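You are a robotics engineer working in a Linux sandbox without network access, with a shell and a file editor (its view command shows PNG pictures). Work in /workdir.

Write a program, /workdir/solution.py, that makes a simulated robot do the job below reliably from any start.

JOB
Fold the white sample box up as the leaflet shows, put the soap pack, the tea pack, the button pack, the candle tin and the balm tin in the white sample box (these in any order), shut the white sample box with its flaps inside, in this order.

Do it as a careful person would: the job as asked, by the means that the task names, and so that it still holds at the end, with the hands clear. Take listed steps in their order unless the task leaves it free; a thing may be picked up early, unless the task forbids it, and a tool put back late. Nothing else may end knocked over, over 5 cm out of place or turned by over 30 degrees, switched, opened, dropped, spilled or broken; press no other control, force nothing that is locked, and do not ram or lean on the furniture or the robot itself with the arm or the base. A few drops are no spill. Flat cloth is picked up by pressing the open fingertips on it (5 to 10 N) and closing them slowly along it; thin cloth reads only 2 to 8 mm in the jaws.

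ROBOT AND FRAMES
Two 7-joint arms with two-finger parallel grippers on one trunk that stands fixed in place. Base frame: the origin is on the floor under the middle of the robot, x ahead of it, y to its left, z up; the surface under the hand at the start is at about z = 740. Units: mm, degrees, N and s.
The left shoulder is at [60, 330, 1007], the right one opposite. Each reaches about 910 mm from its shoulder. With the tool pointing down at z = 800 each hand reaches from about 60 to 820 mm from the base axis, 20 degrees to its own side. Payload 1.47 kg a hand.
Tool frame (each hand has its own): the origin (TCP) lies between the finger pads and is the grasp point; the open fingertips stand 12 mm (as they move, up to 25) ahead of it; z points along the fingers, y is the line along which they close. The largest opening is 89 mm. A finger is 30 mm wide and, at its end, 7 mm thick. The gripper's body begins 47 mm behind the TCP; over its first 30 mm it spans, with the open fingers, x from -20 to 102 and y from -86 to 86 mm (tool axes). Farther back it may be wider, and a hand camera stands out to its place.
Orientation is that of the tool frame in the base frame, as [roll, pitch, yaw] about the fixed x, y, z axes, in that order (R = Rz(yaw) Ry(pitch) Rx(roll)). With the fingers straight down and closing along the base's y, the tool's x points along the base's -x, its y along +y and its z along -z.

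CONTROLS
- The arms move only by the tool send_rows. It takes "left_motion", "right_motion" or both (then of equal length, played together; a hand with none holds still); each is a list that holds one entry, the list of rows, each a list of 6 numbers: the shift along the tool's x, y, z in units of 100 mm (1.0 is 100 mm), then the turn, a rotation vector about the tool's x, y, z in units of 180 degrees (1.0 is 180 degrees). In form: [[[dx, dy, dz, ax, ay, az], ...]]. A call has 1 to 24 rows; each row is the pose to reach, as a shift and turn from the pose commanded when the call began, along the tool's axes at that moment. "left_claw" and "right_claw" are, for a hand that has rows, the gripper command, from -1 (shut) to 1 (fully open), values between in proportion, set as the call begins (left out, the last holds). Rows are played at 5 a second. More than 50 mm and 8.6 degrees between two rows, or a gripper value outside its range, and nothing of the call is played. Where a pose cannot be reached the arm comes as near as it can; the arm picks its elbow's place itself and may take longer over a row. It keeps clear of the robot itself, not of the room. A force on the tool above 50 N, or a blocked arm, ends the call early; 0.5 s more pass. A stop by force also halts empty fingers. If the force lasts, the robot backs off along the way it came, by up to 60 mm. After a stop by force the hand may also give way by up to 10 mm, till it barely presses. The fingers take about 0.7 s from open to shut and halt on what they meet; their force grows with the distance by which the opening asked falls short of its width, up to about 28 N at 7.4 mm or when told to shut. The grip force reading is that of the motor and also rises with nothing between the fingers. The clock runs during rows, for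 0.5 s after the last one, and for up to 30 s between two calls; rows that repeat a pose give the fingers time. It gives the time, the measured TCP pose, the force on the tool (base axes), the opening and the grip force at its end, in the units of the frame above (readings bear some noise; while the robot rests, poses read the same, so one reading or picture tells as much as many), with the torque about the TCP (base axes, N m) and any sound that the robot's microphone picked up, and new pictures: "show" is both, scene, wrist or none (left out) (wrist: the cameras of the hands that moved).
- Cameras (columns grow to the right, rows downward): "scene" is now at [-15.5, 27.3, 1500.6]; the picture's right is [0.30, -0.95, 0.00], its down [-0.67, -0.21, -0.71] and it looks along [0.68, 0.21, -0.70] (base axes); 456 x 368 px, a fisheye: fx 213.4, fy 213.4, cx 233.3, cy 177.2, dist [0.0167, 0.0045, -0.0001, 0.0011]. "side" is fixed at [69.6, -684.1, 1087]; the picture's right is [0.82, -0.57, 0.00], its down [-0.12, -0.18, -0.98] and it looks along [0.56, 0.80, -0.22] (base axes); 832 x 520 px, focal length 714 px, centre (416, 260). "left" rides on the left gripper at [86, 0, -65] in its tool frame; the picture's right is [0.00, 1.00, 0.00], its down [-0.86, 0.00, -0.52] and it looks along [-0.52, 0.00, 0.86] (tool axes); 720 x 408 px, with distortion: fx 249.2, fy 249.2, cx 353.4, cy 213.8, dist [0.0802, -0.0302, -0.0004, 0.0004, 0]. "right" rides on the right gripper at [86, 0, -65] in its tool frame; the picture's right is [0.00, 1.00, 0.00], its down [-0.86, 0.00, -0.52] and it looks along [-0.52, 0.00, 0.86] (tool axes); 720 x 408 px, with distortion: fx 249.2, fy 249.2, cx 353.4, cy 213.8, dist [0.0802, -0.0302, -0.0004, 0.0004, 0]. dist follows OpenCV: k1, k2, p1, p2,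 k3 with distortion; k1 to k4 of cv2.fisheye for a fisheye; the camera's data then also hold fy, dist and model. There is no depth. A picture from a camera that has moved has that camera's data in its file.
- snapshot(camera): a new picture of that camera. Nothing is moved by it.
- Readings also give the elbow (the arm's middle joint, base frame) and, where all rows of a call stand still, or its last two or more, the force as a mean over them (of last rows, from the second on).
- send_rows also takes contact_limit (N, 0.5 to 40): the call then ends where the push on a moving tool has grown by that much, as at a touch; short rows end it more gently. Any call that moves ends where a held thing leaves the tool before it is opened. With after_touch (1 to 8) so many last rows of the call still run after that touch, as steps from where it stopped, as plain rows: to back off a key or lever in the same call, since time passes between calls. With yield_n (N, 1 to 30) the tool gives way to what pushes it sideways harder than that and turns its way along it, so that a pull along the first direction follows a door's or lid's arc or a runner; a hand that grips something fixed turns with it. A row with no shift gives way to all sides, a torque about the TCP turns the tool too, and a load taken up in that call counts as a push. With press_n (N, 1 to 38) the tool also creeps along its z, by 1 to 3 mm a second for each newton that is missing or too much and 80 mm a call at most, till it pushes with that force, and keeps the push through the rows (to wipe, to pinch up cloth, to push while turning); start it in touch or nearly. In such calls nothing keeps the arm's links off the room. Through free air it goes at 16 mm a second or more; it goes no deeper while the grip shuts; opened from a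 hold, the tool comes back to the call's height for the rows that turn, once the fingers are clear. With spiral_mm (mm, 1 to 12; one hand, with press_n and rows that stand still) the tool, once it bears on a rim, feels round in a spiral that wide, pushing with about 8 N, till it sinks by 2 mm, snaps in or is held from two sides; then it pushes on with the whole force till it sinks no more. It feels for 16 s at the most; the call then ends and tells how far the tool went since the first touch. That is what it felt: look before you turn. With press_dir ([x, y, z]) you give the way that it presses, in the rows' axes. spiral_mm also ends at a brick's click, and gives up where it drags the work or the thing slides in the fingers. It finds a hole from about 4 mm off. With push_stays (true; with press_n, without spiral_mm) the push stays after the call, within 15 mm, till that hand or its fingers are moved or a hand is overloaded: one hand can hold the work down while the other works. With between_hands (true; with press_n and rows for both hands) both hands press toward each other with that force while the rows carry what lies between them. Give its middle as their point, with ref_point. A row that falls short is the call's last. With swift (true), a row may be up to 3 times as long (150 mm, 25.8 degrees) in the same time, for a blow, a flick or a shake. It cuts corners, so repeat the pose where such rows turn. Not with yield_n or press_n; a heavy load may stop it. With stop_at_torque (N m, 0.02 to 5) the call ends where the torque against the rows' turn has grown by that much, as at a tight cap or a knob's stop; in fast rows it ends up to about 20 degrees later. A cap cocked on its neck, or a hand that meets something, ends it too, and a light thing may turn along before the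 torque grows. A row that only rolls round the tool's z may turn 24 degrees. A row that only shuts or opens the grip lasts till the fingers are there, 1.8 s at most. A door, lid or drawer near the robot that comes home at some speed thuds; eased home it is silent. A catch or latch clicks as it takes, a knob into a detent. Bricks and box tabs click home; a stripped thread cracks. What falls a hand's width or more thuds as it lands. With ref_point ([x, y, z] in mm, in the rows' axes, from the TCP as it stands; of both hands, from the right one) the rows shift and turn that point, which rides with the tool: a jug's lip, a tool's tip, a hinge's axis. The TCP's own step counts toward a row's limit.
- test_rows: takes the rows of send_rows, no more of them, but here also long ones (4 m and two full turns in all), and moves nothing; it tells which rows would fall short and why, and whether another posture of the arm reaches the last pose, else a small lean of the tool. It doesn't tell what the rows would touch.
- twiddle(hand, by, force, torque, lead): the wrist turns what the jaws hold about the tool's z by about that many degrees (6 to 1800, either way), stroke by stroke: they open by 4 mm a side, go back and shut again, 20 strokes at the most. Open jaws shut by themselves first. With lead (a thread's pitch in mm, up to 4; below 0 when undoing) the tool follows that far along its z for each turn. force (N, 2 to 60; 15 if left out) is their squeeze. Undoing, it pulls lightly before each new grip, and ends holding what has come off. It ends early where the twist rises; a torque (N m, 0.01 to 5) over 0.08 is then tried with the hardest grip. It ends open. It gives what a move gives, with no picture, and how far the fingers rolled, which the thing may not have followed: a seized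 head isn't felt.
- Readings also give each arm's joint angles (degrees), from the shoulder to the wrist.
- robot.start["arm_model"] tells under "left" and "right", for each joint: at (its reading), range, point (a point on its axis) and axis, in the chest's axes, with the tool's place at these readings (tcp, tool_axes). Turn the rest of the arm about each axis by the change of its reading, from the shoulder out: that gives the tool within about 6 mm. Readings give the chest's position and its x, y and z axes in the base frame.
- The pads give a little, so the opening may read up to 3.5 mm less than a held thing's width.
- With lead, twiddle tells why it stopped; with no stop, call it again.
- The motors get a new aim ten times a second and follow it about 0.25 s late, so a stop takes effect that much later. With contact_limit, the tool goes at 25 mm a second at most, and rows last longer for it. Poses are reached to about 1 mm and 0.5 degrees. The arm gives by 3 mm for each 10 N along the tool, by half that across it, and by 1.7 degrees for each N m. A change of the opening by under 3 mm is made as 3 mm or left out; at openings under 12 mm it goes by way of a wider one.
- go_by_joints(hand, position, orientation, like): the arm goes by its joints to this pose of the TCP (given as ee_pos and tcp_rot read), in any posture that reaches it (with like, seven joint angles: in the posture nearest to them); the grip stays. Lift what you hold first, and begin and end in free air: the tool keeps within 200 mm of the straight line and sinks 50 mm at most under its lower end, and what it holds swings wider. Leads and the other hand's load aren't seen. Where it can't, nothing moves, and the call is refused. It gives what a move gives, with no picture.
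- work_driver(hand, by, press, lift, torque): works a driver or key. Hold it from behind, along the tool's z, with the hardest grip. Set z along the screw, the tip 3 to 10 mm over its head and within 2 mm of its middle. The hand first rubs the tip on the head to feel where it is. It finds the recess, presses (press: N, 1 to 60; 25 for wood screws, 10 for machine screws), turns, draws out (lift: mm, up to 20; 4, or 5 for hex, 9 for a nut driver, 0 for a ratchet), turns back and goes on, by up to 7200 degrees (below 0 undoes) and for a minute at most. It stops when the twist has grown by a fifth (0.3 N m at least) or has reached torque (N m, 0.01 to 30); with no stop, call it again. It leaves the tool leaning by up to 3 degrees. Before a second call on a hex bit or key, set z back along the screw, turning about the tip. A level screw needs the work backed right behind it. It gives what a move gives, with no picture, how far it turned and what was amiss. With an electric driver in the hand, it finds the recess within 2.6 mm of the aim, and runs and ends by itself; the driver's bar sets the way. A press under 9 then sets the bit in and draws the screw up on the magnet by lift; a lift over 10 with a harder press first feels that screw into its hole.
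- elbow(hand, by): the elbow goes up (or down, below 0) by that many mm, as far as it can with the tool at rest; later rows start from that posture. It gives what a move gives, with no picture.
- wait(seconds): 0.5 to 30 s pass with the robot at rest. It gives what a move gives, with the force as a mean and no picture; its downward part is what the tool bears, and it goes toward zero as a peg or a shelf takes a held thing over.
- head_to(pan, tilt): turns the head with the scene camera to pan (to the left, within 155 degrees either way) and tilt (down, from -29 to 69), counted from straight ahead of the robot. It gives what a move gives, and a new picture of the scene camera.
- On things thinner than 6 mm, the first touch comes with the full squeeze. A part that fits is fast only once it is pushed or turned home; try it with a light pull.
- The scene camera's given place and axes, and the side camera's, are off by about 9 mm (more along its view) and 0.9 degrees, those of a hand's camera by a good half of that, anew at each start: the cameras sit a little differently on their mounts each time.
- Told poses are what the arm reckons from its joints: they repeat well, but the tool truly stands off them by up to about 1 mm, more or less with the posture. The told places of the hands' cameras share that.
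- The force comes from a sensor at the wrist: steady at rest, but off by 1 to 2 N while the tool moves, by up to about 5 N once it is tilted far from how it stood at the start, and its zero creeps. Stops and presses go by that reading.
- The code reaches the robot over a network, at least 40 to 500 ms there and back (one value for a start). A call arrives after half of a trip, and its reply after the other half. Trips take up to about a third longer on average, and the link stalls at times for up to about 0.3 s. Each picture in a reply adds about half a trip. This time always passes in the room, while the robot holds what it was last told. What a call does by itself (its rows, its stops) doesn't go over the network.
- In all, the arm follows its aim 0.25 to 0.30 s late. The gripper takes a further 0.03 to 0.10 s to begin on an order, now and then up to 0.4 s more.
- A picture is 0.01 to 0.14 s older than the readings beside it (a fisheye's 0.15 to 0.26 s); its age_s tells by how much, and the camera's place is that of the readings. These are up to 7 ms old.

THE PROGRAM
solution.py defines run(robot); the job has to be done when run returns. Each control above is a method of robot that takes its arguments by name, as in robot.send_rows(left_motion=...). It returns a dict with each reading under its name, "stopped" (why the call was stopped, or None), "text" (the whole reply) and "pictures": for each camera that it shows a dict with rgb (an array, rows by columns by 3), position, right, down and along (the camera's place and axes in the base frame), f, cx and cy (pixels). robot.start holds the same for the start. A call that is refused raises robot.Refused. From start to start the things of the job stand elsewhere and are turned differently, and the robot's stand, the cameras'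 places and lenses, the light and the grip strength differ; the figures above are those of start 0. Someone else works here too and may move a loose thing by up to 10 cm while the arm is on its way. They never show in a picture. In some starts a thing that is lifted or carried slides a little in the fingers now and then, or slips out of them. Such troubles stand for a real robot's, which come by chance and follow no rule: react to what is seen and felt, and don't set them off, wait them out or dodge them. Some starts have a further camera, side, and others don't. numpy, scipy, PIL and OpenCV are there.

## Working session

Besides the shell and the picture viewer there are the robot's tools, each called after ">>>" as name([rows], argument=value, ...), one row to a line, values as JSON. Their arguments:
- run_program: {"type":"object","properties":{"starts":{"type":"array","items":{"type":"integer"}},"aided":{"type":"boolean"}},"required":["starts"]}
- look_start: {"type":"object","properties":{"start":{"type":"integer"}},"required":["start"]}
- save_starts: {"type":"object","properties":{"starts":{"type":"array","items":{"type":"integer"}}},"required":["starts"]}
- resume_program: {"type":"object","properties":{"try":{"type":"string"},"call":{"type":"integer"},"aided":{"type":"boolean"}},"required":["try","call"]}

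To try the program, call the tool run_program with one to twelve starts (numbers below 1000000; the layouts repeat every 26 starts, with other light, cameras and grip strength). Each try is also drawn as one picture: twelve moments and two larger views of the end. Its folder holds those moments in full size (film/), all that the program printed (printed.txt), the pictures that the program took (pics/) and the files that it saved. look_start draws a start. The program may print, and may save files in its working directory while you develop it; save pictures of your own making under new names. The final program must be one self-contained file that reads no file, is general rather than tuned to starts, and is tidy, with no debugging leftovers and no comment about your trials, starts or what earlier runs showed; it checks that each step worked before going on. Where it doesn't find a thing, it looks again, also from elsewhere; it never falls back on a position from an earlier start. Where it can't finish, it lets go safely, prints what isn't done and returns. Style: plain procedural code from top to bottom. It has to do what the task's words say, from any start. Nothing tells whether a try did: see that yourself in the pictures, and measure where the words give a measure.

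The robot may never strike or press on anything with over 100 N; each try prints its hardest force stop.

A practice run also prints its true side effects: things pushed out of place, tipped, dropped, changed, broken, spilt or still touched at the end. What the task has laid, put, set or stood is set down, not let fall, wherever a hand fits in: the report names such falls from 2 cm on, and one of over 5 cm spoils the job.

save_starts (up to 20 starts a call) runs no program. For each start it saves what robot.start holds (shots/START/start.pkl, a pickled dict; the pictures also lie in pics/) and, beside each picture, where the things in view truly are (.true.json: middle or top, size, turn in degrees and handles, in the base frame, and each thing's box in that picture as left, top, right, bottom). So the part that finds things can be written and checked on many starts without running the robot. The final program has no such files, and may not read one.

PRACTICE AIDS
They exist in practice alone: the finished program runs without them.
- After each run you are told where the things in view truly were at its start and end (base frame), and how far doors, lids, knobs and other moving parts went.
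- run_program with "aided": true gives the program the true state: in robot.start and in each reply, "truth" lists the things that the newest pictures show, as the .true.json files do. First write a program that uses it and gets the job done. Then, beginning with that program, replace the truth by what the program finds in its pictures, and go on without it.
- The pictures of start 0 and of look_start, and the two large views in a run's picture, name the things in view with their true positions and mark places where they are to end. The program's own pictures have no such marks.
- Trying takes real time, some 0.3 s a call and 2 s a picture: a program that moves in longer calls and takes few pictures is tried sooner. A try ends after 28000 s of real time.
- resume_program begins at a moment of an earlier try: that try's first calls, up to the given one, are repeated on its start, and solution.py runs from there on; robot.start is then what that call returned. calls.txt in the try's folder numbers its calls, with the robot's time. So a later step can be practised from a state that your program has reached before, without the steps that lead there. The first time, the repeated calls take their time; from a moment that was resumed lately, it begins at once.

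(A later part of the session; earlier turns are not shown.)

View /workdir/runs/110_start99/film.png

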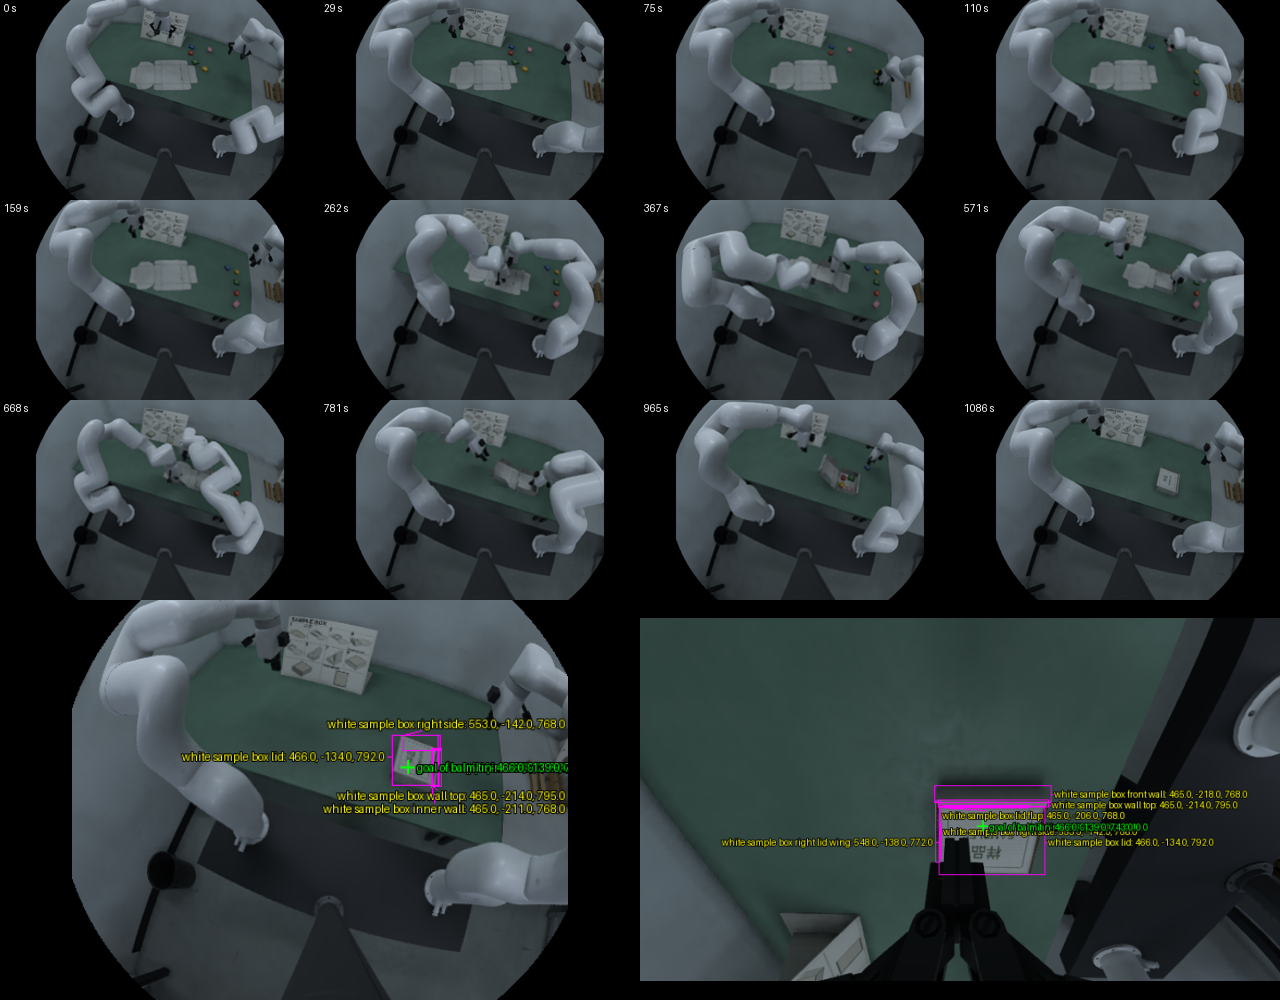

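```bash
cd /workdir/src; cat b_see.py c_move.py
```

```text
# ---------------------------------------------------------------- pictures

def project(pic, points, correction=None):
    """Pixels of base-frame points. The correction is the camera's true shift and turn in its own axes."""
    correction = S['mount'][pic['camera']] if correction is None else correction
    axes = np.array([pic['right'], pic['down'], pic['along']], float).T
    seen = (np.asarray(points, float) - pic['position']) @ axes - correction[:3]
    seen = seen @ Rotation.from_rotvec(np.radians(correction[3:])).as_matrix()
    x, y, z = seen[..., 0], seen[..., 1], seen[..., 2]
    k = list(pic.get('dist', [])) + [0.0] * 5
    if pic.get('model') == 'fisheye':
        radius = np.hypot(x, y) + 1e-9
        t = np.arctan2(radius, z)
        t = t * (1 + k[0] * t ** 2 + k[1] * t ** 4 + k[2] * t ** 6 + k[3] * t ** 8)
        u, v = x / radius * t, y / radius * t
    else:
        u, v = x / np.maximum(z, 1), y / np.maximum(z, 1)
        r2 = np.minimum(u * u + v * v, 3)
        gain = 1 + k[0] * r2 + k[1] * r2 ** 2 + k[4] * r2 ** 3
        u, v = (u * gain + 2 * k[2] * u * v + k[3] * (r2 + 2 * u * u),
                v * gain + 2 * k[3] * u * v + k[2] * (r2 + 2 * v * v))
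    pixels = np.stack([pic['cx'] + pic['f'] * u, pic['cy'] + pic.get('fy', pic['f']) * v], -1)
    return np.clip(pixels, -5000, 5000)


def sample(image, pixels):
    """The image's values at an array of pixels; zero outside it."""
    grid = np.asarray(pixels, np.float32)
    rows = grid if grid.ndim == 3 else grid[None]
    values = cv2.remap(image, rows[..., 0].copy(), rows[..., 1].copy(), cv2.INTER_LINEAR)
    return values if grid.ndim == 3 else values[0]


def sorted_colours(pic, camera):
    """The picture with maps of its tint, of the green table and of white card added."""
    rgb = cv2.GaussianBlur(np.asarray(pic['rgb'], np.float32), (0, 0), 0.9) + 2
    logs = np.log(rgb)
    tint, light = logs[..., [0, 2]] - logs[..., 1:2], logs[..., 1]
    green = (tint[..., 0] < -0.18) & (np.abs(tint[..., 1] + 0.08) < 0.13) & (light > 3)
    table_tint = np.median(tint[green], axis=0) if green.mean() > 0.02 else np.array([-0.31, -0.08])
    light = light - (np.median(light[green]) if green.mean() > 0.02 else 4.2)
    tint = tint - table_tint
    table = (np.linalg.norm(tint, axis=-1) < 0.13) & (light > -0.9)
    card = (np.linalg.norm(tint - CARD_TINT, axis=-1) < 0.13) & (light > -0.6)
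    whiteness = rgb[..., 0] - np.exp(table_tint[0]) * rgb[..., 1]
    return dict(pic, camera=camera, position=np.array(pic['position'], float), tint=tint, light=light,
                table=table.astype(np.float32), card=card.astype(np.float32),
                whiteness=whiteness.astype(np.float32))


def table_grid(step):
    """A grid of base-frame points on the table, in front of the robot."""
    xs, ys = np.arange(100, 1000, step), np.arange(-750, 800, step)
    return np.stack(np.meshgrid(xs, ys, [S['table']], indexing='ij'), -1)[:, :, 0]


def box_mask(pic, where, folds):
    """The part of the picture that the box would cover."""
    frames = panel_frames(folds)
    mask = np.zeros(pic['table'].shape, np.uint8)
    for name in PANELS:
        corners = np.vstack([panel_corners(name, frames, height) for height in (0, CARD)])
        pixels = project(pic, placed(corners, where))
        cv2.fillConvexPoly(mask, cv2.convexHull(np.round(pixels * 8).astype(np.int32)), 1, shift=3)
    return mask.astype(np.float32)


def box_edges(pic, where, folds, names, reach):
    """Where the picture shows the named panels' outline against the table, within reach pixels.

    Gives the outline's points in the box frame, the pixels found for them, the outline's normals in the
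    picture, and the number of points whose edge is not hidden by something else.
    """
    frames = panel_frames(folds)
    eye = about(UP, -where[2]) @ (pic['position'] - placed([0, 0, 0], where))
    points, alongs, middles = [], [], []
    for name in names:
        corners, face = panel_corners(name, frames), frames[name][0] @ UP
        middle = corners.mean(axis=0)
        for a, b in zip(corners, np.roll(corners, 1, axis=0)):
            length = np.linalg.norm(b - a)
            along = (b - a) / length
            outward = np.cross(along, face) * np.sign(np.cross(along, face) @ (a - middle))
            for s in np.arange(4, length - 3, 4):
                point = a + along * s
                points.append(point - face * CARD / 2 * np.sign((eye - point) @ face * ((eye - point) @ outward)))
                alongs.append(along)
                middles.append(middle)
    points = np.array(points)
    pixels, ahead, inside = (project(pic, placed(p, where)) for p in (points, points + alongs, middles))
    normals = (ahead - pixels)[:, ::-1] * [1, -1]
    normals /= np.linalg.norm(normals, axis=1, keepdims=True) + 1e-9
    normals *= np.sign(np.sum(normals * (pixels - inside), axis=1, keepdims=True))
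    mask = box_mask(pic, where, folds)
    height, width = mask.shape
    free = np.all([sample(mask, pixels + normals * d) < 0.3 for d in (2.5, 5)], axis=0)
    free &= np.all((pixels > 6) & (pixels < [width - 7, height - 7]), axis=1)
    if not free.any():
        return np.zeros((0, 3)), np.zeros((0, 2)), np.zeros((0, 2)), 0
    points, pixels, normals = points[free], pixels[free], normals[free]
    steps = np.arange(-reach - 3, reach + 3.1, 0.5)
    lines = pixels[:, None] + normals[:, None] * steps[None, :, None]
    white, table, card = (sample(pic[key], lines) for key in ('whiteness', 'table', 'card'))
    drop = white[:, 4:-8] - white[:, 8:-4]
    drop = np.maximum(drop, 0) * (card[:, :-12] > 0.5) * (table[:, 12:] > 0.5)
    peak = np.argmax(drop, axis=1)[:, None]
    weights = np.maximum(drop - 0.5 * drop.max(axis=1, keepdims=True), 0)
    weights *= np.abs(np.arange(drop.shape[1]) - peak) <= 4
    found = weights.sum(axis=1) > 0
    offsets = (weights @ steps[6:-6])[found] / weights.sum(axis=1)[found]
    in_view = np.mean(table + card, axis=1) > 0.7
    pixels = pixels[found] + normals[found] * offsets[:, None]
    return points[found], pixels, normals[found], int(np.sum(in_view | found))


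def softened(misses, scale):
    """Misses scaled down so that outliers count for little in a sum of squares."""
    return np.sign(misses) * scale * np.sqrt(np.log1p((misses / scale) ** 2))


def fit_box(pics, where, folds, names, cameras=(), reaches=(14, 6, 3)):
    """Refine the box's place, and the mounts of the named cameras. Also gives the share of edges that fit."""
    where = np.array(where, float)
    for reach in reaches:
        edges = [box_edges(pic, where, folds, names, reach) for pic in pics]
        if sum(len(edge[0]) for edge in edges) < 25:
            return where, 0.0

        def misses(values):
            mounts = dict(S['mount'], **{c: values[3 + 6 * i:9 + 6 * i] for i, c in enumerate(cameras)})
            off = np.concatenate([
                np.sum((project(pic, placed(points, values), mounts[pic['camera']]) - pixels) * normals, axis=1)
                for pic, (points, pixels, normals, _) in zip(pics, edges)])
            priors = [mounts[c] / [4, 4, 4, 0.5, 0.5, 0.5] for c in cameras]
            return np.concatenate([softened(off, reach / 4), *priors, (values[:3] - where) * 0.02])

        fit = least_squares(misses, np.concatenate([where] + [S['mount'][c] for c in cameras]), max_nfev=25)
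        where = fit.x[:3]
        for i, camera in enumerate(cameras):
            S['mount'][camera] = fit.x[3 + 6 * i:9 + 6 * i]
    count = sum(len(edge[0]) for edge in edges)
    return where, float(np.sum(np.abs(fit.fun[:count]) < softened(2.8, reach / 4)) / sum(edge[3] for edge in edges))


def search_box(pics, folds, yaws):
    """The two likeliest rough places of the box, from its footprint among the white patches on the table."""
    step = 6
    grid = table_grid(step) + UP * CARD
    card, table = (np.max([sample(pic[key], project(pic, grid)) for pic in pics], axis=0) for key in ('card', 'table'))
    card = np.where(table > 0.5, 0, card)
    card, table = (np.pad(image, 40).astype(np.float32) for image in (card, table))
    frames = panel_frames(folds)
    places = []
    for yaw in yaws:
        shape = np.zeros((121, 121), np.uint8)
        for name in PANELS:
            corners = panel_corners(name, frames) @ about(UP, yaw).T
            cv2.fillConvexPoly(shape, np.round(corners[:, 1::-1] / step + 60).astype(np.int32), 1)
        ring = (cv2.dilate(shape, np.ones((9, 9), np.uint8)) - shape).astype(np.float32)
        score = (cv2.matchTemplate(card - 3 * table, shape.astype(np.float32), cv2.TM_CCORR)
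                 + cv2.matchTemplate(2 * table - card, ring, cv2.TM_CCORR))
        i, j = np.unravel_index(np.argmax(score), score.shape)
        places.append((score[i, j], grid[0, 0, 0] + (i + 20) * step, grid[0, 0, 1] + (j + 20) * step, yaw))
    places = [np.array(place[1:]) for place in sorted(places, reverse=True)]
    return places[:1] + [place for place in places if abs(wrapped(place[2] - places[0][2])) > 30][:1]


def search_near(pics, where, folds):
    """The rough place, uphill from where, at which the box covers most white card and least table."""
    def cover(place):
        return sum(np.sum(box_mask(pic, place, folds) * (pic['card'] - pic['table'])) for pic in pics)

    moves = np.vstack([np.zeros(3), np.diag([1, 1, 0.4]), -np.diag([1, 1, 0.4])])
    for step in [24] * 8 + [12] * 6 + [5] * 6:
        where = max(where + moves * step, key=cover)
    return where


def seen_fold(pics, name, angles):
    """The one of these angles of a panel that best explains the pictures; the first where they tell nothing."""
    scores = np.zeros(len(angles))
    scores[0] = 150
    ground = table_grid(10)
    ground = ground[(ground[..., 0] > S['near'] + 15) & (ground[..., 0] < 700) & (np.abs(ground[..., 1]) < 480)]
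    for pic in pics:
        rays = ground - pic['position']
        ahead = ground[rays @ pic['along'] > 0.55 * np.linalg.norm(rays, axis=1)]
        on_table = cv2.fillConvexPoly(np.zeros_like(pic['card']), cv2.convexHull(np.int32(project(pic, ahead))), 1)
        evidence = pic['card'] * on_table - pic['table'] * (pic['card'] == 0)
        scores += [np.sum(box_mask(pic, S['box'], {**S['folds'], name: angle}) * evidence) for angle in angles]
    trace('  seen', name, scores - scores.max())  #T
    return angles[int(np.argmax(scores))]


def is_tin(name):
    return name.endswith('tin')


def thing_corners(name):
    """A thing's corners in its own frame."""
    length, width, height = THINGS[name]['size']
    if length == width:
        ring = np.array([toward(a)[:2] for a in range(0, 360, 15)]) * width / 2
    else:
        ring = np.array([(-1, -1), (1, -1), (1, 1), (-1, 1)]) * [length / 2, width / 2]
    return np.array([(x, y, z) for z in (0, height) for x, y in ring])


def grid_round(point, height):
    """A fine level grid round a point, at a height over the table."""
    cells = np.arange(-80, 80, 0.8)
    return np.stack(np.meshgrid(point[0] + cells, point[1] + cells, [S['table'] + height], indexing='ij'), -1)[:, :, 0]


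def thing_patches(pic, name, grid):
    """The outlines, in cells of the grid, of the patches that have the thing's colour; the largest first."""
    pixels = project(pic, grid)
    tint, light = sample(pic['tint'], pixels), sample(pic['light'], pixels)
    own = np.array(THINGS[name]['tint'])
    depth = tint @ own / (own @ own)
    alike = np.linalg.norm(tint - depth[..., None] * own, axis=-1) < 0.1 + 0.2 * depth * np.linalg.norm(own)
    background = in_tray(grid) * (own @ CARD_TINT) / (own @ own)
    contrast = (depth - background) / (1 - background)
    mask = (light > -1.3) & alike & (contrast > 0.52)
    if is_tin(name):
        # Glare on the glossy lid makes its colour pale, but leaves the hue.
        hue = (own - CARD_TINT) / np.linalg.norm(own - CARD_TINT)
        colour = tint - CARD_TINT
        mask |= (light > -0.2) & (colour @ hue > 0.12) & (np.abs(colour @ [hue[1], -hue[0]]) < 0.07)
    mask = cv2.morphologyEx(mask.astype(np.uint8), cv2.MORPH_OPEN, np.ones((2, 2), np.uint8))
    patches = []
    for outline in cv2.findContours(mask, cv2.RETR_EXTERNAL, cv2.CHAIN_APPROX_NONE)[0]:
        if len(outline) > 15:
            inside = cv2.drawContours(np.zeros_like(mask), [outline], 0, 1, -1) & mask
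            fullest = np.percentile(np.maximum(depth, contrast)[inside > 0], 90)
            if (0.62 if is_tin(name) else 0.72) < fullest < (1.3 if name == 'soap pack' else 2):
                patches.append(outline)
    return sorted(patches, key=cv2.contourArea, reverse=True)


def fit_thing(pic, name, near):
    """The place of a thing near a point, and the share of its outline that fits."""
    length, width, height = THINGS[name]['size']
    lift = CARD * in_tray([near[0], near[1], 0])
    top = S['table'] + lift + height
    grid = grid_round(near, lift + height)
    patches = thing_patches(pic, name, grid)
    if not patches or cv2.contourArea(cv2.convexHull(patches[0])) * 0.64 < 0.3 * length * width:
        return None, 0.0
    rim = grid[patches[0][:, 0, 1], patches[0][:, 0, 0]]
    middle = (rim.max(axis=0) + rim.min(axis=0)) / 2
    slack = max(2.5, 2 * np.linalg.norm(middle - pic['position']) / pic['f'])
    beyond = rim + 2 * slack * (rim - middle) / (np.linalg.norm(rim - middle, axis=1, keepdims=True) + 1e-9)
    rim = rim[sample(pic['table'] + pic['card'], project(pic, beyond)) > 0.5][::3, :2]
    if len(rim) < 12:
        return None, 0.0

    def outline(where):
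        rays = placed(thing_corners(name) + UP * lift, where) - pic['position']
        flat = (pic['position'] + rays * ((top - pic['position'][2]) / rays[:, 2:]))[:, :2]
        return flat[cv2.convexHull(np.float32(flat), returnPoints=False)[:, 0]]

    def misses(where):
        corners = outline(where)
        normals = (np.roll(corners, -1, axis=0) - corners)[:, ::-1] * [1, -1]
        normals /= np.linalg.norm(normals, axis=1, keepdims=True)
        return np.max(rim @ normals.T - np.sum(corners * normals, axis=1), axis=1)

    fits = [least_squares(misses, [middle[0], middle[1], yaw], loss='cauchy', f_scale=1.5, max_nfev=25)
            for yaw in ([0] if length == width else range(0, 180, 30))]
    fit = min(fits, key=lambda f: f.cost)
    whole = cv2.arcLength(np.float32(outline(fit.x)), True) / 2.65
    return fit.x, min(1.0, np.sum(np.abs(fit.fun) < slack) / whole)


def find_thing(pics, name, least_share=0.4):
    """The place of a thing that lies on the table or in the box, from the picture that shows it best; or None."""
    length, width, height = THINGS[name]['size']
    grid = table_grid(3) + UP * height
    best = (0.0, None)
    for pic in pics:
        patches = [p for p in thing_patches(pic, name, grid)
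                   if 0.25 < cv2.contourArea(cv2.convexHull(p)) * 9 / (length * width) < 3]
        for patch in patches[:3]:
            near = grid[patch[:, 0, 1], patch[:, 0, 0]].mean(axis=0)
            where, share = fit_thing(pic, name, near)
            score = share / np.linalg.norm(near - pic['position'])
            if share > least_share and score > best[0]:
                best = (score, where)
    return best[1]


# ---------------------------------------------------------------- the arms

def act(control, **arguments):
    """Call a control of the robot, keep its reply and count the clicks heard."""
    S['last'] = getattr(S['robot'], control)(**arguments)
    S['clicks'] += sum(line.count('click') for line in S['last']['text'].splitlines() if line.startswith('heard'))
    return S['last']


def look(*cameras):
    return [sorted_colours(S['robot'].snapshot(camera=camera)['pictures'][camera], camera) for camera in cameras]


def tool(point, heading, lean=0, tip=TIP, lean_to=None, frame=None):
    """The pose that puts a point of the fingertips on a point of the box frame (or another frame).

    The hand's camera stands toward heading, and the hand leans that way, or toward lean_to.
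    """
    frame = S['box'] if frame is None else frame
    tilt = about(toward(90 + (heading if lean_to is None else lean_to)), lean)
    turn = about(UP, frame[2]) @ tilt @ about(UP, heading) @ np.diag([1.0, -1.0, -1.0])
    return placed(point, frame) - turn @ tip, turn


def open_tip(opening):
    """The point between the fingertips, which draw back as the jaws open."""
    return 0, 0, np.interp(opening, [0, 21.6, 44.8, 67, 88.8], [24.6, 25.3, 23.7, 19.5, 12.6])


def shifted(pose, shift):
    """A pose shifted along the axes of the box frame."""
    return pose[0] + about(UP, S['box'][2]) @ np.array(shift, float), pose[1]


def reading(hand):
    """The hand's measured pose."""
    last = S['last']
    return np.array(last[hand + '_ee_pos']), Rotation.from_euler('xyz', last[hand + '_tcp_rot'], True).as_matrix()


def fingertip(hand, tip=TIP):
    """Where a point of the fingertips is, in the box frame."""
    position, turn = reading(hand)
    return in_box_frame(position + turn @ tip)


def force(hand):
    """The force on the hand, in the axes of the box frame."""
    return about(UP, -S['box'][2]) @ np.array(S['last'][hand + '_force'])


def opening(hand):
    return S['last'][hand + '_gripper_width']


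def arm_chain(hand, joints):
    """The tool's pose, and the joints' points and axes, at these joint angles."""
    model = S['robot'].start['arm_model'][hand]
    turn, shift = np.array(S['last']['chest axes'], float).T, np.array(S['last']['chest position'], float)
    points, axes = [], []
    for point, axis, change in zip(np.array(model['point']), model['axis'], np.subtract(joints, model['at'])):
        points.append(turn @ point + shift)
        axes.append(turn @ axis)
        joint = about(axis, change)
        turn, shift = turn @ joint, shift + turn @ (point - joint @ point)
    return (turn @ model['tcp'] + shift, turn @ np.transpose(model['tool_axes'])), np.array(points), np.array(axes)


def shoulder(hand):
    return arm_chain(hand, S['last'][hand + '_joint angles'])[1][0]


def bearing(hand, point):
    """The direction from the hand's shoulder to a point."""
    away = point[:2] - shoulder(hand)[:2]
    return np.degrees(np.arctan2(away[1], away[0]))


def apart(a, b):
    """The distance and the angle between two poses."""
    return np.linalg.norm(a[0] - b[0]), np.degrees(Rotation.from_matrix(a[1].T @ b[1]).magnitude())


def posture(hand, pose):
    """Joint angles for a pose, with the elbow high and the joints off their limits; None if out of reach."""
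    low, high = np.array(S['robot'].start['arm_model'][hand]['range']).T
    middle, half = (low + high) / 2, (high - low) / 2
    best = (-np.inf, None)
    for roll in (-120, 0, 120):
        joints = np.array([20 if hand == L else -20, 10, 0, 90, 0, 75, roll], float)
        for step in range(60):
            now, points, axes = arm_chain(hand, joints)
            miss = np.r_[(pose[0] - now[0]) / 300, Rotation.from_matrix(pose[1] @ now[1].T).as_rotvec()]
            jacobian = np.vstack([np.cross(axes, now[0] - points).T / 300, axes.T])
            inverse = jacobian.T @ np.linalg.inv(jacobian @ jacobian.T + 1e-4 * np.eye(6))
            wish = -3 * ((joints - middle) / half) ** 7
            wish[:3] += np.cross(axes[:3], points[3] - points[:3])[:, 2] / 300
            change = inverse @ miss + (np.eye(7) - inverse @ jacobian) @ wish * (0.15 if step < 50 else 0)
            change *= min(1, 0.35 / (np.abs(change).max() + 1e-9))
            joints = np.clip(joints + np.degrees(change), low + 1, high - 1)
        score = min(np.min(half - np.abs(joints - middle)), 35) + points[3, 2] / 20
        if max(apart(now, pose)) < 1 and score > best[0]:
            best = (score, joints)
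    return best[1]


def give(hand):
    """How far the tool yields, in mm for each newton on it: mostly at the shoulder, elbow and wrist."""
    pose, points, axes = arm_chain(hand, S['last'][hand + '_joint angles'])
    jacobian = np.cross(axes, pose[0] - points).T
    return jacobian @ np.diag([1.7, 1.03, 0, 1.08, 0.27, 1.28, 0]) @ jacobian.T * 1e-6 + np.eye(3) / 4


def unloaded(hand):
    """Where the hand would stand without the force on it."""
    position, turn = reading(hand)
    load = np.array(S['last'][hand + '_force'])
    return (position - give(hand) @ load if np.linalg.norm(load) > 1.5 else position), turn


def aim(hand):
    """The pose that the hand is commanded to."""
    if hand in S['aim'] and np.linalg.norm(force(hand)) > 1.5:
        return S['aim'][hand]
    return unloaded(hand)


def between(a, b, share):
    turn = Rotation.from_matrix(a[1].T @ b[1]).as_rotvec()
    return a[0] + (b[0] - a[0]) * share, a[1] @ Rotation.from_rotvec(turn * share).as_matrix()


def as_row(start, pose):
    shift, turn = start[1].T @ (pose[0] - start[0]), Rotation.from_matrix(start[1].T @ pose[1]).as_rotvec()
    return np.r_[shift / 100, turn / np.pi].tolist()


def move_hands(paths, step=40, jaws=None, **options):
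    """Take the hands through their lists of poses together. Gives why they were stopped, or None."""
    rows = {hand: [aim(hand)] for hand in paths}
    for poses in zip(*paths.values()):
        gaps = [apart(rows[hand][-1], pose) for hand, pose in zip(paths, poses)]
        count = max(1, *(int(np.ceil(max(length / step, angle / 7.5))) for length, angle in gaps))
        for hand, pose in zip(paths, poses):
            rows[hand] += [between(rows[hand][-1], pose, (i + 1) / count) for i in range(count)]
    if 'press_n' not in options and 'contact_limit' not in options:
        rows = {hand: poses + poses[-1:] for hand, poses in rows.items()}
    trace_gap(rows)  #T
    total = len(next(iter(rows.values()))) - 1
    chunk = int(np.ceil(total / np.ceil(total / 22)))
    for first in range(0, total, chunk):
        for hand in paths:
            options[hand + '_motion'] = [[as_row(rows[hand][first], pose) for pose in rows[hand][first + 1:][:chunk]]]
            S['aim'].pop(hand, None)
            if jaws is not None:
                options[hand + '_claw'] = float(np.clip(jaws / 44.4 - 1, -1, 1))
        stopped = act('send_rows', **options)['stopped']
        if stopped:
            trace_stop(stopped)  #T
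            if 'passed its limit' in stopped or 'blocked' in stopped:
                raise Trouble('a hand ran into something')
            return stopped
    for hand in paths:
        goal = rows[hand][-1]
        S['aim'][hand] = (unloaded(hand)[0], goal[1]) if 'press_n' in options else goal
        length, angle = apart(unloaded(hand), S['aim'][hand])
        trace_miss(hand, length, angle, options)  #T
        if 'out of reach' in S['last']['text'] and (length > 12 or angle > 6):
            raise OutOfReach(f'the {hand} hand cannot get where it has to')
    return None


def move(hand, *poses, **options):
    return move_hands({hand: poses}, **options)


def make_good(hand, pose):
    """Make up for what the arm has yielded on its way to a pose. Tells whether it got there."""
    for _ in range(2):
        position, turn = aim(hand)
        move(hand, (position + np.clip(pose[0] - reading(hand)[0], -10, 10), turn), step=4)
        trace('  good', apart(reading(hand), pose)[0])  #T
        if apart(reading(hand), pose)[0] < 3:
            return True
    return False


def set_jaws(hand, width):
    for _ in range(2):
        if not move(hand, *[aim(hand)] * 2, jaws=width):
            return


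def rise(hand, height, **options):
    """Lift the fingertips straight up to a height over the table, unless they are higher."""
    move(hand, shifted(aim(hand), UP * max(0, height - fingertip(hand)[2])), **options)


def travel(hand, pose):
    """Go through free air to a pose, and take a good posture on the way."""
    joints = posture(hand, pose)
    if joints is None:
        raise Trouble(f'the {hand} hand cannot reach that far')
    rise(hand, 140)
    angles = Rotation.from_matrix(pose[1]).as_euler('xyz', degrees=True)
    try:
        act('go_by_joints', hand=hand, position=pose[0].tolist(), orientation=angles.tolist(), like=joints.tolist())
        S['aim'][hand] = pose
    except S['robot'].Refused:
        print('refused', hand)  #T
        move(hand, pose)


def hover(hand, pose):
    """Go to a pose in free air: straight where the wrist has room to turn, else by the joints."""
    now = reading(hand)
    rolls = [wrapped(np.degrees(np.arctan2(turn[1, 0], turn[0, 0])) - bearing(hand, position))
             for position, turn in (now, pose)]
    if max(np.abs(rolls)) < 140 and abs(rolls[1] - rolls[0]) < 120:
        try:
            move(hand, pose)
            return
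        except OutOfReach:
            S['aim'].pop(hand)
    travel(hand, pose)


def press(hand, poses, newtons, direction, **options):
    """Go through poses while pressing along a direction of the box frame."""
    along = aim(hand)[1].T @ about(UP, S['box'][2]) @ np.array(direction, float)
    return move(hand, *poses, press_n=float(newtons), press_dir=along.tolist(), **options)


def lean_on(hand, newtons, direction, rows=5, **options):
    """Press along a direction of the box frame, for the time of so many rows."""
    press(hand, [aim(hand)] * rows, newtons, direction, **options)


def touch_down(hand, depth):
    """Lower the fingertips slowly, by depth at most, till they bear lightly on something. Tells whether they do."""
    if not move(hand, shifted(aim(hand), -UP * depth), step=1.5, contact_limit=2):
        return False
    lean_on(hand, 3, -UP, 3)
    return True


def pin(hand, newtons):
    """Press straight down on what lies just under the fingertips, and keep pressing."""
    lean_on(hand, 3, -UP, 4, push_stays=True)
    straight = about(UP, -S['box'][2]) @ give(hand) @ -UP
    straight /= np.linalg.norm(straight)
    lean_on(hand, newtons * -straight[2], straight, 6, push_stays=True)
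```

```bash
cd /workdir/src; cat d_things.py
```

```text
# ---------------------------------------------------------------- looking round

def stand_by(hand):
    """Raise a hand to its own side of the table, from where its camera sees all of it."""
    side = 1 if hand == L else -1
    travel(hand, tool((520, 50 + 350 * side, 260), 90 * side, frame=BASE))


def feel_table():
    """Touch a bare spot of the table to learn its height."""
    grid = table_grid(6)
    bare = np.max([sample(pic['table'], project(pic, grid)) for pic in look(R, 'scene')], axis=0) > 0.5
    room = np.minimum(cv2.distanceTransform(bare.astype(np.uint8), cv2.DIST_L2, 3) * 6, 90)
    score = room * 10 - np.linalg.norm(grid[..., :2] - [480, -330], axis=-1)
    spot = grid[np.unravel_index(np.argmax(score), score.shape)]
    move(R, tool((spot[0], spot[1], 25), -90, frame=BASE), jaws=0)
    if not touch_down(R, 50):
        raise Trouble('the table is not where it should be')
    S['table'] += fingertip(R)[2]
    stand_by(R)


def survey_table(pics):
    """Find the table's near edge, its right edge, and what stands at its back."""
    grid = table_grid(6)
    xs, ys = grid[:, 0, 0], grid[0, :, 1]
    bare = np.max([sample(pic['table'], project(pic, grid)) for pic in pics], axis=0) > 0.5
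    S['near'] = xs[np.argmax(bare[:, np.abs(ys) < 420].mean(axis=1) > 0.35)]
    S['right'] = ys[np.argmax(bare[(xs > 350) & (xs < 700)].mean(axis=0) > 0.5)]
    seen = np.max([sample(np.maximum(pic['table'], box_mask(pic, S['box'], {})), project(pic, grid))
                   for pic in pics], axis=0)
    taken = cv2.morphologyEx((seen < 0.5).astype(np.uint8), cv2.MORPH_OPEN, np.ones((15, 15), np.uint8))
    taken[xs < 550] = 0
    S['room'] = cv2.distanceTransform(1 - taken, cv2.DIST_L2, 3) * 6


def room_at(points):
    """How far points are from whatever stands at the back of the table."""
    return sample(S['room'], (points[..., ::-1] - [-750, 100]) / 6)


def measure_box(*cameras):
    """Measure the box's place by its flat and firm panels; look for it from above if it is not there."""
    frames = panel_frames(S['folds'])
    names = [name for name in PANELS if frames[name][0][2, 2] > 0.999 or name in S['firm']]

    def fitted(pics, place, reaches):
        where, share = fit_box(pics, place, S['folds'], names, reaches=reaches)
        return where, share * (room_at(where[None, :2])[0] > 40)

    def sought(pics, *others):
        places = search_box([*pics, *others], S['folds'], range(-40, 41, 4) if S['folds'] else range(-180, 180, 4))
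        places += [where, search_near([*pics, *others], S['box'], S['folds'])]
        return max((fitted(pics, place, (14, 10, 6, 3)) for place in places), key=lambda fit: fit[1])

    pics = look(*cameras)
    where, share = fitted(pics, S['box'], (14, 6, 3))
    if share < 0.6:
        trace('lost', where, share)  #T
        where, share = sought(pics)
    if share < 0.6:
        stand_by(R)
        stand_by(L)
        pics = look(L, R)
        where, share = sought(pics, *look('scene'))
    trace_box(where, share)  #T
    if share < 0.35:
        raise Trouble('the box is not to be seen')
    S['box'] = np.array([where[0], where[1], wrapped(where[2])])
    return pics


def fit_mounts(pics):
    """Learn from pictures of the flat blank how the cameras sit on the hands. Tells whether that worked."""
    before = dict(S['mount'])
    where, share = fit_box(pics, S['box'], {}, list(PANELS), cameras=(L, R), reaches=(25, 14, 6, 3, 3))
    trace_box(where, share)  #T
    trace('mounts', S['mount'][L], S['mount'][R])  #T
    S.update(dict(box=where) if share > 0.85 else dict(mount=before))
    return share > 0.85


def look_down(name, near):
    """Measure a thing near a point from straight above, however it lies. Gives its width as seen, or None."""
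    for _ in range(2):
        hover(R, tool((near[0], near[1] + 85, 140), -90, frame=BASE))
        grid = grid_round(near, 25)
        patches = thing_patches(look(R)[0], name, grid)
        if not patches or cv2.contourArea(cv2.convexHull(patches[0])) < 600:
            return None
        middle, sides, angle = cv2.minAreaRect(np.float32(grid[patches[0][:, 0, 1], patches[0][:, 0, 0], :2]))
        S['things'][name] = np.array([*middle, angle + 90 * (sides[0] < sides[1])])
        trace_thing(name, S['things'][name], 1, 'from above', *sides)  #T
        if np.linalg.norm(np.subtract(middle, near[:2])) < 15:
            break
        near = middle
    return min(sides)


def is_flat(name, width):
    """Whether a thing that shows this width from above lies flat, and neither on edge nor up on a wall."""
    return bool(width) and 30 < width < 1.18 * THINGS[name]['size'][1]


def note_loose_things(pics):
    """Keep track of the things that lie loose on the table, as far as the pictures show them."""
    for name, was in S['things'].items():
        where = None if in_tray(was) else find_thing(pics, name)
        if where is not None and not in_tray(where):
            S['things'][name] = where


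def locate(name):
    """Look for a thing from the side, then in the tray, then with the other cameras, then from over the table."""
    stand_by(R)
    pics = look(R)
    note_loose_things(pics)
    where = find_thing(pics, name)
    if S['firm'] and (where is None or in_tray(where)) and look_down(name, S['box'] if where is None else where):
        return
    if where is None:
        pics += look(L, 'scene')
        where = find_thing(pics[1:], name)
    for x, y, heading in ((640, -150, -90), (420, -420, 0), (560, -20, -45), (420, -200, -90), (560, -380, -90)):
        if where is None:
            travel(R, tool((x, y, 300), heading, frame=BASE))
            pics += look(R, 'scene')
            where = find_thing(pics[-2:], name)
    if where is None:
        where = find_thing(pics, name, least_share=0.1)
    if where is None:
        raise Trouble(f'the {name} is not to be seen')
    trace_thing(name, where, 1, 'located', len(pics))  #T
    S['things'][name] = where


def survey_things(pics):
    """Find all five things, and look again for those that the pictures do not show."""
    for name in THINGS:
        where = find_thing(pics, name)
        if where is None:
            locate(name)
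        else:
            S['things'][name] = where
        trace_thing(name, S['things'][name], 1)  #T


# ---------------------------------------------------------------- handling the things

def grasp_pose(where, heading, lean, width, lift=0.0):
    """The pose in which the jaws hold a thing of this width that stands lift above the table at where."""
    point = np.array([where[0], where[1], 5 + lift]) - toward(heading) * (15 - lean / 5)
    return tool(point, heading, -lean, tip=np.add(open_tip(width), (-15, 0, 0)), frame=BASE)


def drawn_back(pose, distance, height=0):
    """A pose drawn back along the fingers, and raised."""
    return pose[0] - pose[1][:, 2] * distance + UP * height, pose[1]


def walls():
    """The outlines of the tray's walls, with a margin; none before they stand."""
    halves = ((77, -80), (95, -80), (95, 80), (77, 80)), ((-90, 62), (90, 62), (90, 85), (-90, 85))
    return [placed([(sign * x, sign * y, 0) for x, y in wall], S['box'])
            for sign in (1, -1) for wall in halves if S['firm']]


def neighbours(name):
    """The outlines of all things but one."""
    return [placed(thing_corners(other), at) for other, at in S['things'].items() if other != name]


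def clearance(points, outlines):
    """Each point's distance from the nearest of some outlines; below zero within one."""
    hulls = [cv2.convexHull(np.float32(outline[:, :2])) for outline in outlines]
    return np.array([min((-cv2.pointPolygonTest(hull, (float(x), float(y)), True) for hull in hulls), default=np.inf)
                     for x, y in points])


def finger_gap(name):
    """How far each finger keeps from a thing as it goes down beside it."""
    return 5 if in_tray(S['things'][name]) else 12


def choose_grasp(name, wanted=None):
    """The merit, hand, heading, lean and width of the grasp that takes a thing with most room for the fingers.

    With a wanted heading, the right hand takes the thing across its width and as near to that heading as it can.
    Without, the jaws may meet a far pack askew; they square it as they close.
    """
    where, gap = S['things'][name], finger_gap(name)
    length, width, _ = THINGS[name]['size']
    choices = []
    for hand in (R, L) if wanted is None and not in_tray(where) else (R,):
        distance, ahead = np.linalg.norm(where[:2] - shoulder(hand)[:2]), bearing(hand, where)
        for turn in range(0, 360, 15 if is_tin(name) else 10 if wanted is None else 180):
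            off, skew = wrapped(where[2] + turn - ahead), 0 if is_tin(name) else abs(wrapped(turn, 90))
            heading, across = ahead + off, length if abs(wrapped(turn, 180)) > 45 else width
            fingers = [where[:2] + (toward(heading) * a + toward(heading + 90) * side * (across / 2 + b))[:2]
                       for a in (-15, 0, 15) for b in (gap, gap + 12) for side in (-1, 1)]
            room = min(clearance(fingers, walls()).min(), max(clearance(fingers, neighbours(name)).min(), -4))
            awkward = abs(off if wanted is None else heading - wanted) / 10 + across - width + 60 * (hand == L)
            for lean in (0, 15, 30, 40, 50):
                gain = 275 * toward(lean)[1] * toward(off)[0] - 135 * (1 - toward(lean)[0]) + lean / 2
                if abs(off) <= (125 if lean == 0 else 60) and distance < 712 + gain and skew <= 20:
                    choices.append((6 * min(room, 10) - lean - awkward - 3 * skew, hand, heading, lean, across))
    for merit, hand, heading, lean, across in sorted(choices, reverse=True)[:30]:
        pose = grasp_pose(where[:2] + toward(bearing(hand, where))[:2] * 6, heading, lean, across)
        if posture(hand, drawn_back(pose, 80, 50)) is not None and posture(hand, pose) is not None:
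            return merit, hand, heading, lean, across
    return -np.inf, None, 0, 0, 0


def hover_over(name, wanted):
    """Bring a hand over a thing and measure it from there. Gives the hand, heading, lean and width to take it with."""
    inside = in_tray(S['things'][name])
    if inside and not is_flat(name, look_down(name, S['things'][name])):
        return None
    for _ in range(3):
        _, hand, heading, lean, width = choose_grasp(name, wanted)
        if hand is None:
            raise Trouble(f'the {name} lies out of reach')
        was = S['things'][name]
        pose = grasp_pose(was, heading, lean, width)
        travel(hand, drawn_back(pose, 80, 50))
        move(hand, drawn_back(pose, 70), jaws=width + 2 * finger_gap(name) + lean / 4)
        where, share = (was, 1) if inside else fit_thing(look(hand)[0], name, was)
        trace_thing(name, where, share, hand, heading, lean, width)  #T
        if share < 0.3:
            break
        S['things'][name] = where
        turned = 0 if is_tin(name) else wrapped(where[2] - was[2], 180)
        if np.linalg.norm(where[:2] - was[:2]) < 30 and abs(turned) < 25:
            return hand, heading + turned, lean, width
        if hand == L:
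            stand_by(L)
    return None


def nudge(name):
    """Draw a thing toward open ground by its top, so that it falls flat if it leans or stands on edge.

    One that lies flat in the tray is left alone: it would only take the tray with it.
    """
    width = look_down(name, S['things'][name])
    middle, across = S['things'][name] * [1, 1, 0], S['things'][name][2] + 90
    if not width or is_flat(name, width) and in_tray(middle):
        return
    strokes = []
    for way in across + np.arange(0, 360, 45):
        end = middle + toward(way) * 45
        room = min(*clearance([end[:2]], walls() + neighbours(name)), end[0] - S['near'] - 30, end[1] - S['right'], 45)
        toppling = abs(toward(way - across)[0]) * (width <= 30)
        strokes.append((room + 40 * toppling + 100 * (in_tray(end) == in_tray(middle)), way))
    way = max(strokes)[1]
    heading = wrapped(way + 115, 180) - 25
    for shift in range(0, 25, 5):
        start = middle + toward(way) * shift
        if clearance([(start + toward(heading) * a)[:2] for a in (-15, 0, 15)], walls()).min() > 3:
            break
    hover(R, tool(start + UP * 80, heading, frame=BASE))
    set_jaws(R, 0)
    if touch_down(R, 72):
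        trace('  nudge', way, shift, fingertip(R))  #T
        press(R, [(aim(R)[0] + toward(way) * 45, aim(R)[1])], 3, -UP, step=5)
    rise(R, 90)
    locate(name)


def holds(hand, width):
    return abs(opening(hand) - width + 1) < 4


def pick_up(name, wanted=None):
    """Take a thing in the jaws. Gives the grasp's hand, heading, lean and width, and how high the fingers stopped.

    Where that fails it gives None, after looking where the thing is, and nudging it if it lies as before.
    """
    grasp = hover_over(name, wanted)
    where = S['things'][name]
    if grasp:
        hand, heading, lean, width = grasp
        pose = grasp_pose(where, heading, lean, width, CARD * in_tray(where))
        move(hand, drawn_back(pose, 65))
        if move(hand, pose, step=5, contact_limit=4):
            move(hand, drawn_back(aim(hand), 2))
        set_jaws(hand, 0)
        trace('held', opening(hand), reading(hand)[0][2] - pose[0][2])  #T
        if holds(hand, width):
            return *grasp, max(0, reading(hand)[0][2] - pose[0][2])
        set_jaws(hand, opening(hand) + 10)
        rise(hand, 80)
    stand_by(L)
    locate(name)
    now = S['things'][name][:2]
    if np.linalg.norm(now - where[:2]) < 45 and np.linalg.norm(now - shoulder(R)[:2]) < 670:
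        nudge(name)
    return None


def way_to(hand, name, goal):
    """The corner of a thing's way to a goal, and its lift on the way: low, if the way leads round all else."""
    start, outlines = S['things'][name][:2], walls() + neighbours(name)
    farthest = max(690, np.linalg.norm(start - shoulder(hand)[:2]))
    corners = [(start + goal) / 2 + (x, y) for x in range(-160, 161, 32) for y in range(-160, 161, 32)]
    for corner in sorted(corners, key=lambda at: np.linalg.norm(at - start) ** 2 + np.linalg.norm(at - goal) ** 2):
        if (330 < np.linalg.norm(corner - shoulder(hand)[:2]) < farthest and room_at(corner[None])[0] > 100
                and corner[0] > S['near'] + 70 and corner[1] > S['right'] + 50):
            points = np.vstack([np.linspace(start, corner, 15), np.linspace(corner, goal, 15)])
            room = clearance(points, outlines)
            if np.all(room >= np.minimum(42, room[0] - 1 + np.linalg.norm(points - start, axis=1) / 4)):
                return corner, 8
    return (start + goal) / 2, 30 if clearance(np.linspace(start, goal, 20), walls()).min() > 25 else 70


def carry(name, grasp, goal, heading):
    """Carry a thing over the table to a goal, and turn the hand to a heading. Tells whether it is still held."""
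    hand, first, lean, width, high = grasp
    corner, lift = way_to(hand, name, goal)
    trace('  way', corner, goal, lift)  #T
    way = zip((S['things'][name], corner, goal), np.linspace(first, heading, 3))
    return not move(hand, *[grasp_pose(*at, lean, width, high + lift) for at in way], step=30) and holds(hand, width)


def lower(hand):
    """Lower what the hand holds, if anything, till it stands. Gives the fingertips' height then."""
    toe = np.add(open_tip(opening(hand)), (-15, 0, 0))
    for limit in (2, 3, 3):
        height = fingertip(hand, toe)[2]
        if opening(hand) > 12:
            move(hand, shifted(aim(hand), -UP * (height + 2)), contact_limit=limit)
        if not 10 < fingertip(hand, toe)[2] < height - 2:
            break
    trace('  set down', fingertip(hand, toe)[2], force(hand))  #T
    return fingertip(hand, toe)[2]


def set_down(hand):
    """Lower what the hand holds and let go of it. Gives the fingertips' height then."""
    height = lower(hand)
    set_jaws(hand, opening(hand) + 8)
    return height


def free_spot(hand, name):
    """A place for a thing, clear of the others, off the ground that folding and packing need, near the right arm."""
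    xs, ys = ((400, 500, 600, 690), (-300, -400)) if hand == R else ((560, 640), (-110, -30, 50))
    others = [at[:2] for other, at in S['things'].items() if other != name]
    spots = [np.array([x + dx, max(y, S['right'] + 55)]) for x in xs for y in ys for dx in (0, -30)]

    def merit(spot):
        room = min(np.linalg.norm(spot - other) for other in others)
        return 10 * min(room, 60 + clearance([spot], [placed(FLAT, S['box'])])[0], 98) + spot[0] / 10 - spot[1] / 3

    return max(spots, key=merit)


def in_the_way(name):
    """Whether a thing lies on the ground that folding needs, or where the right hand cannot take it from above."""
    where = S['things'][name]
    return where[1] > -270 or not 300 < np.linalg.norm(where[:2] - shoulder(R)[:2]) < 690


def set_aside(name):
    """Try to move a thing to a free spot. Where that fails, look where it lies now."""
    grasp = pick_up(name)
    if grasp:
        hand, heading, *_, high = grasp
        was, spot = S['things'][name], free_spot(hand, name)
        swing = bearing(hand, spot) - bearing(hand, was)
        arrived = carry(name, grasp, spot, heading + swing)
        stacked = set_down(hand) > 16 + high
        rise(hand, 80)
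        S['things'][name] = np.array([spot[0], spot[1], was[2] + swing])
        if hand == L:
            stand_by(L)
        if not arrived:
            locate(name)
        elif stacked:
            nudge(name)


def clear_the_ground():
    """Set the five things aside, where the right hand can take them from straight above."""
    for _ in range(20):
        if not any(map(in_the_way, THINGS)):
            travel(R, tool((560, -370, 260), -90, frame=BASE))
            survey_things(look(R))
            if not any(map(in_the_way, THINGS)):
                return
        set_aside(max(filter(in_the_way, THINGS), key=lambda name: choose_grasp(name)[0]))
    raise Trouble('the things could not be set aside')
```

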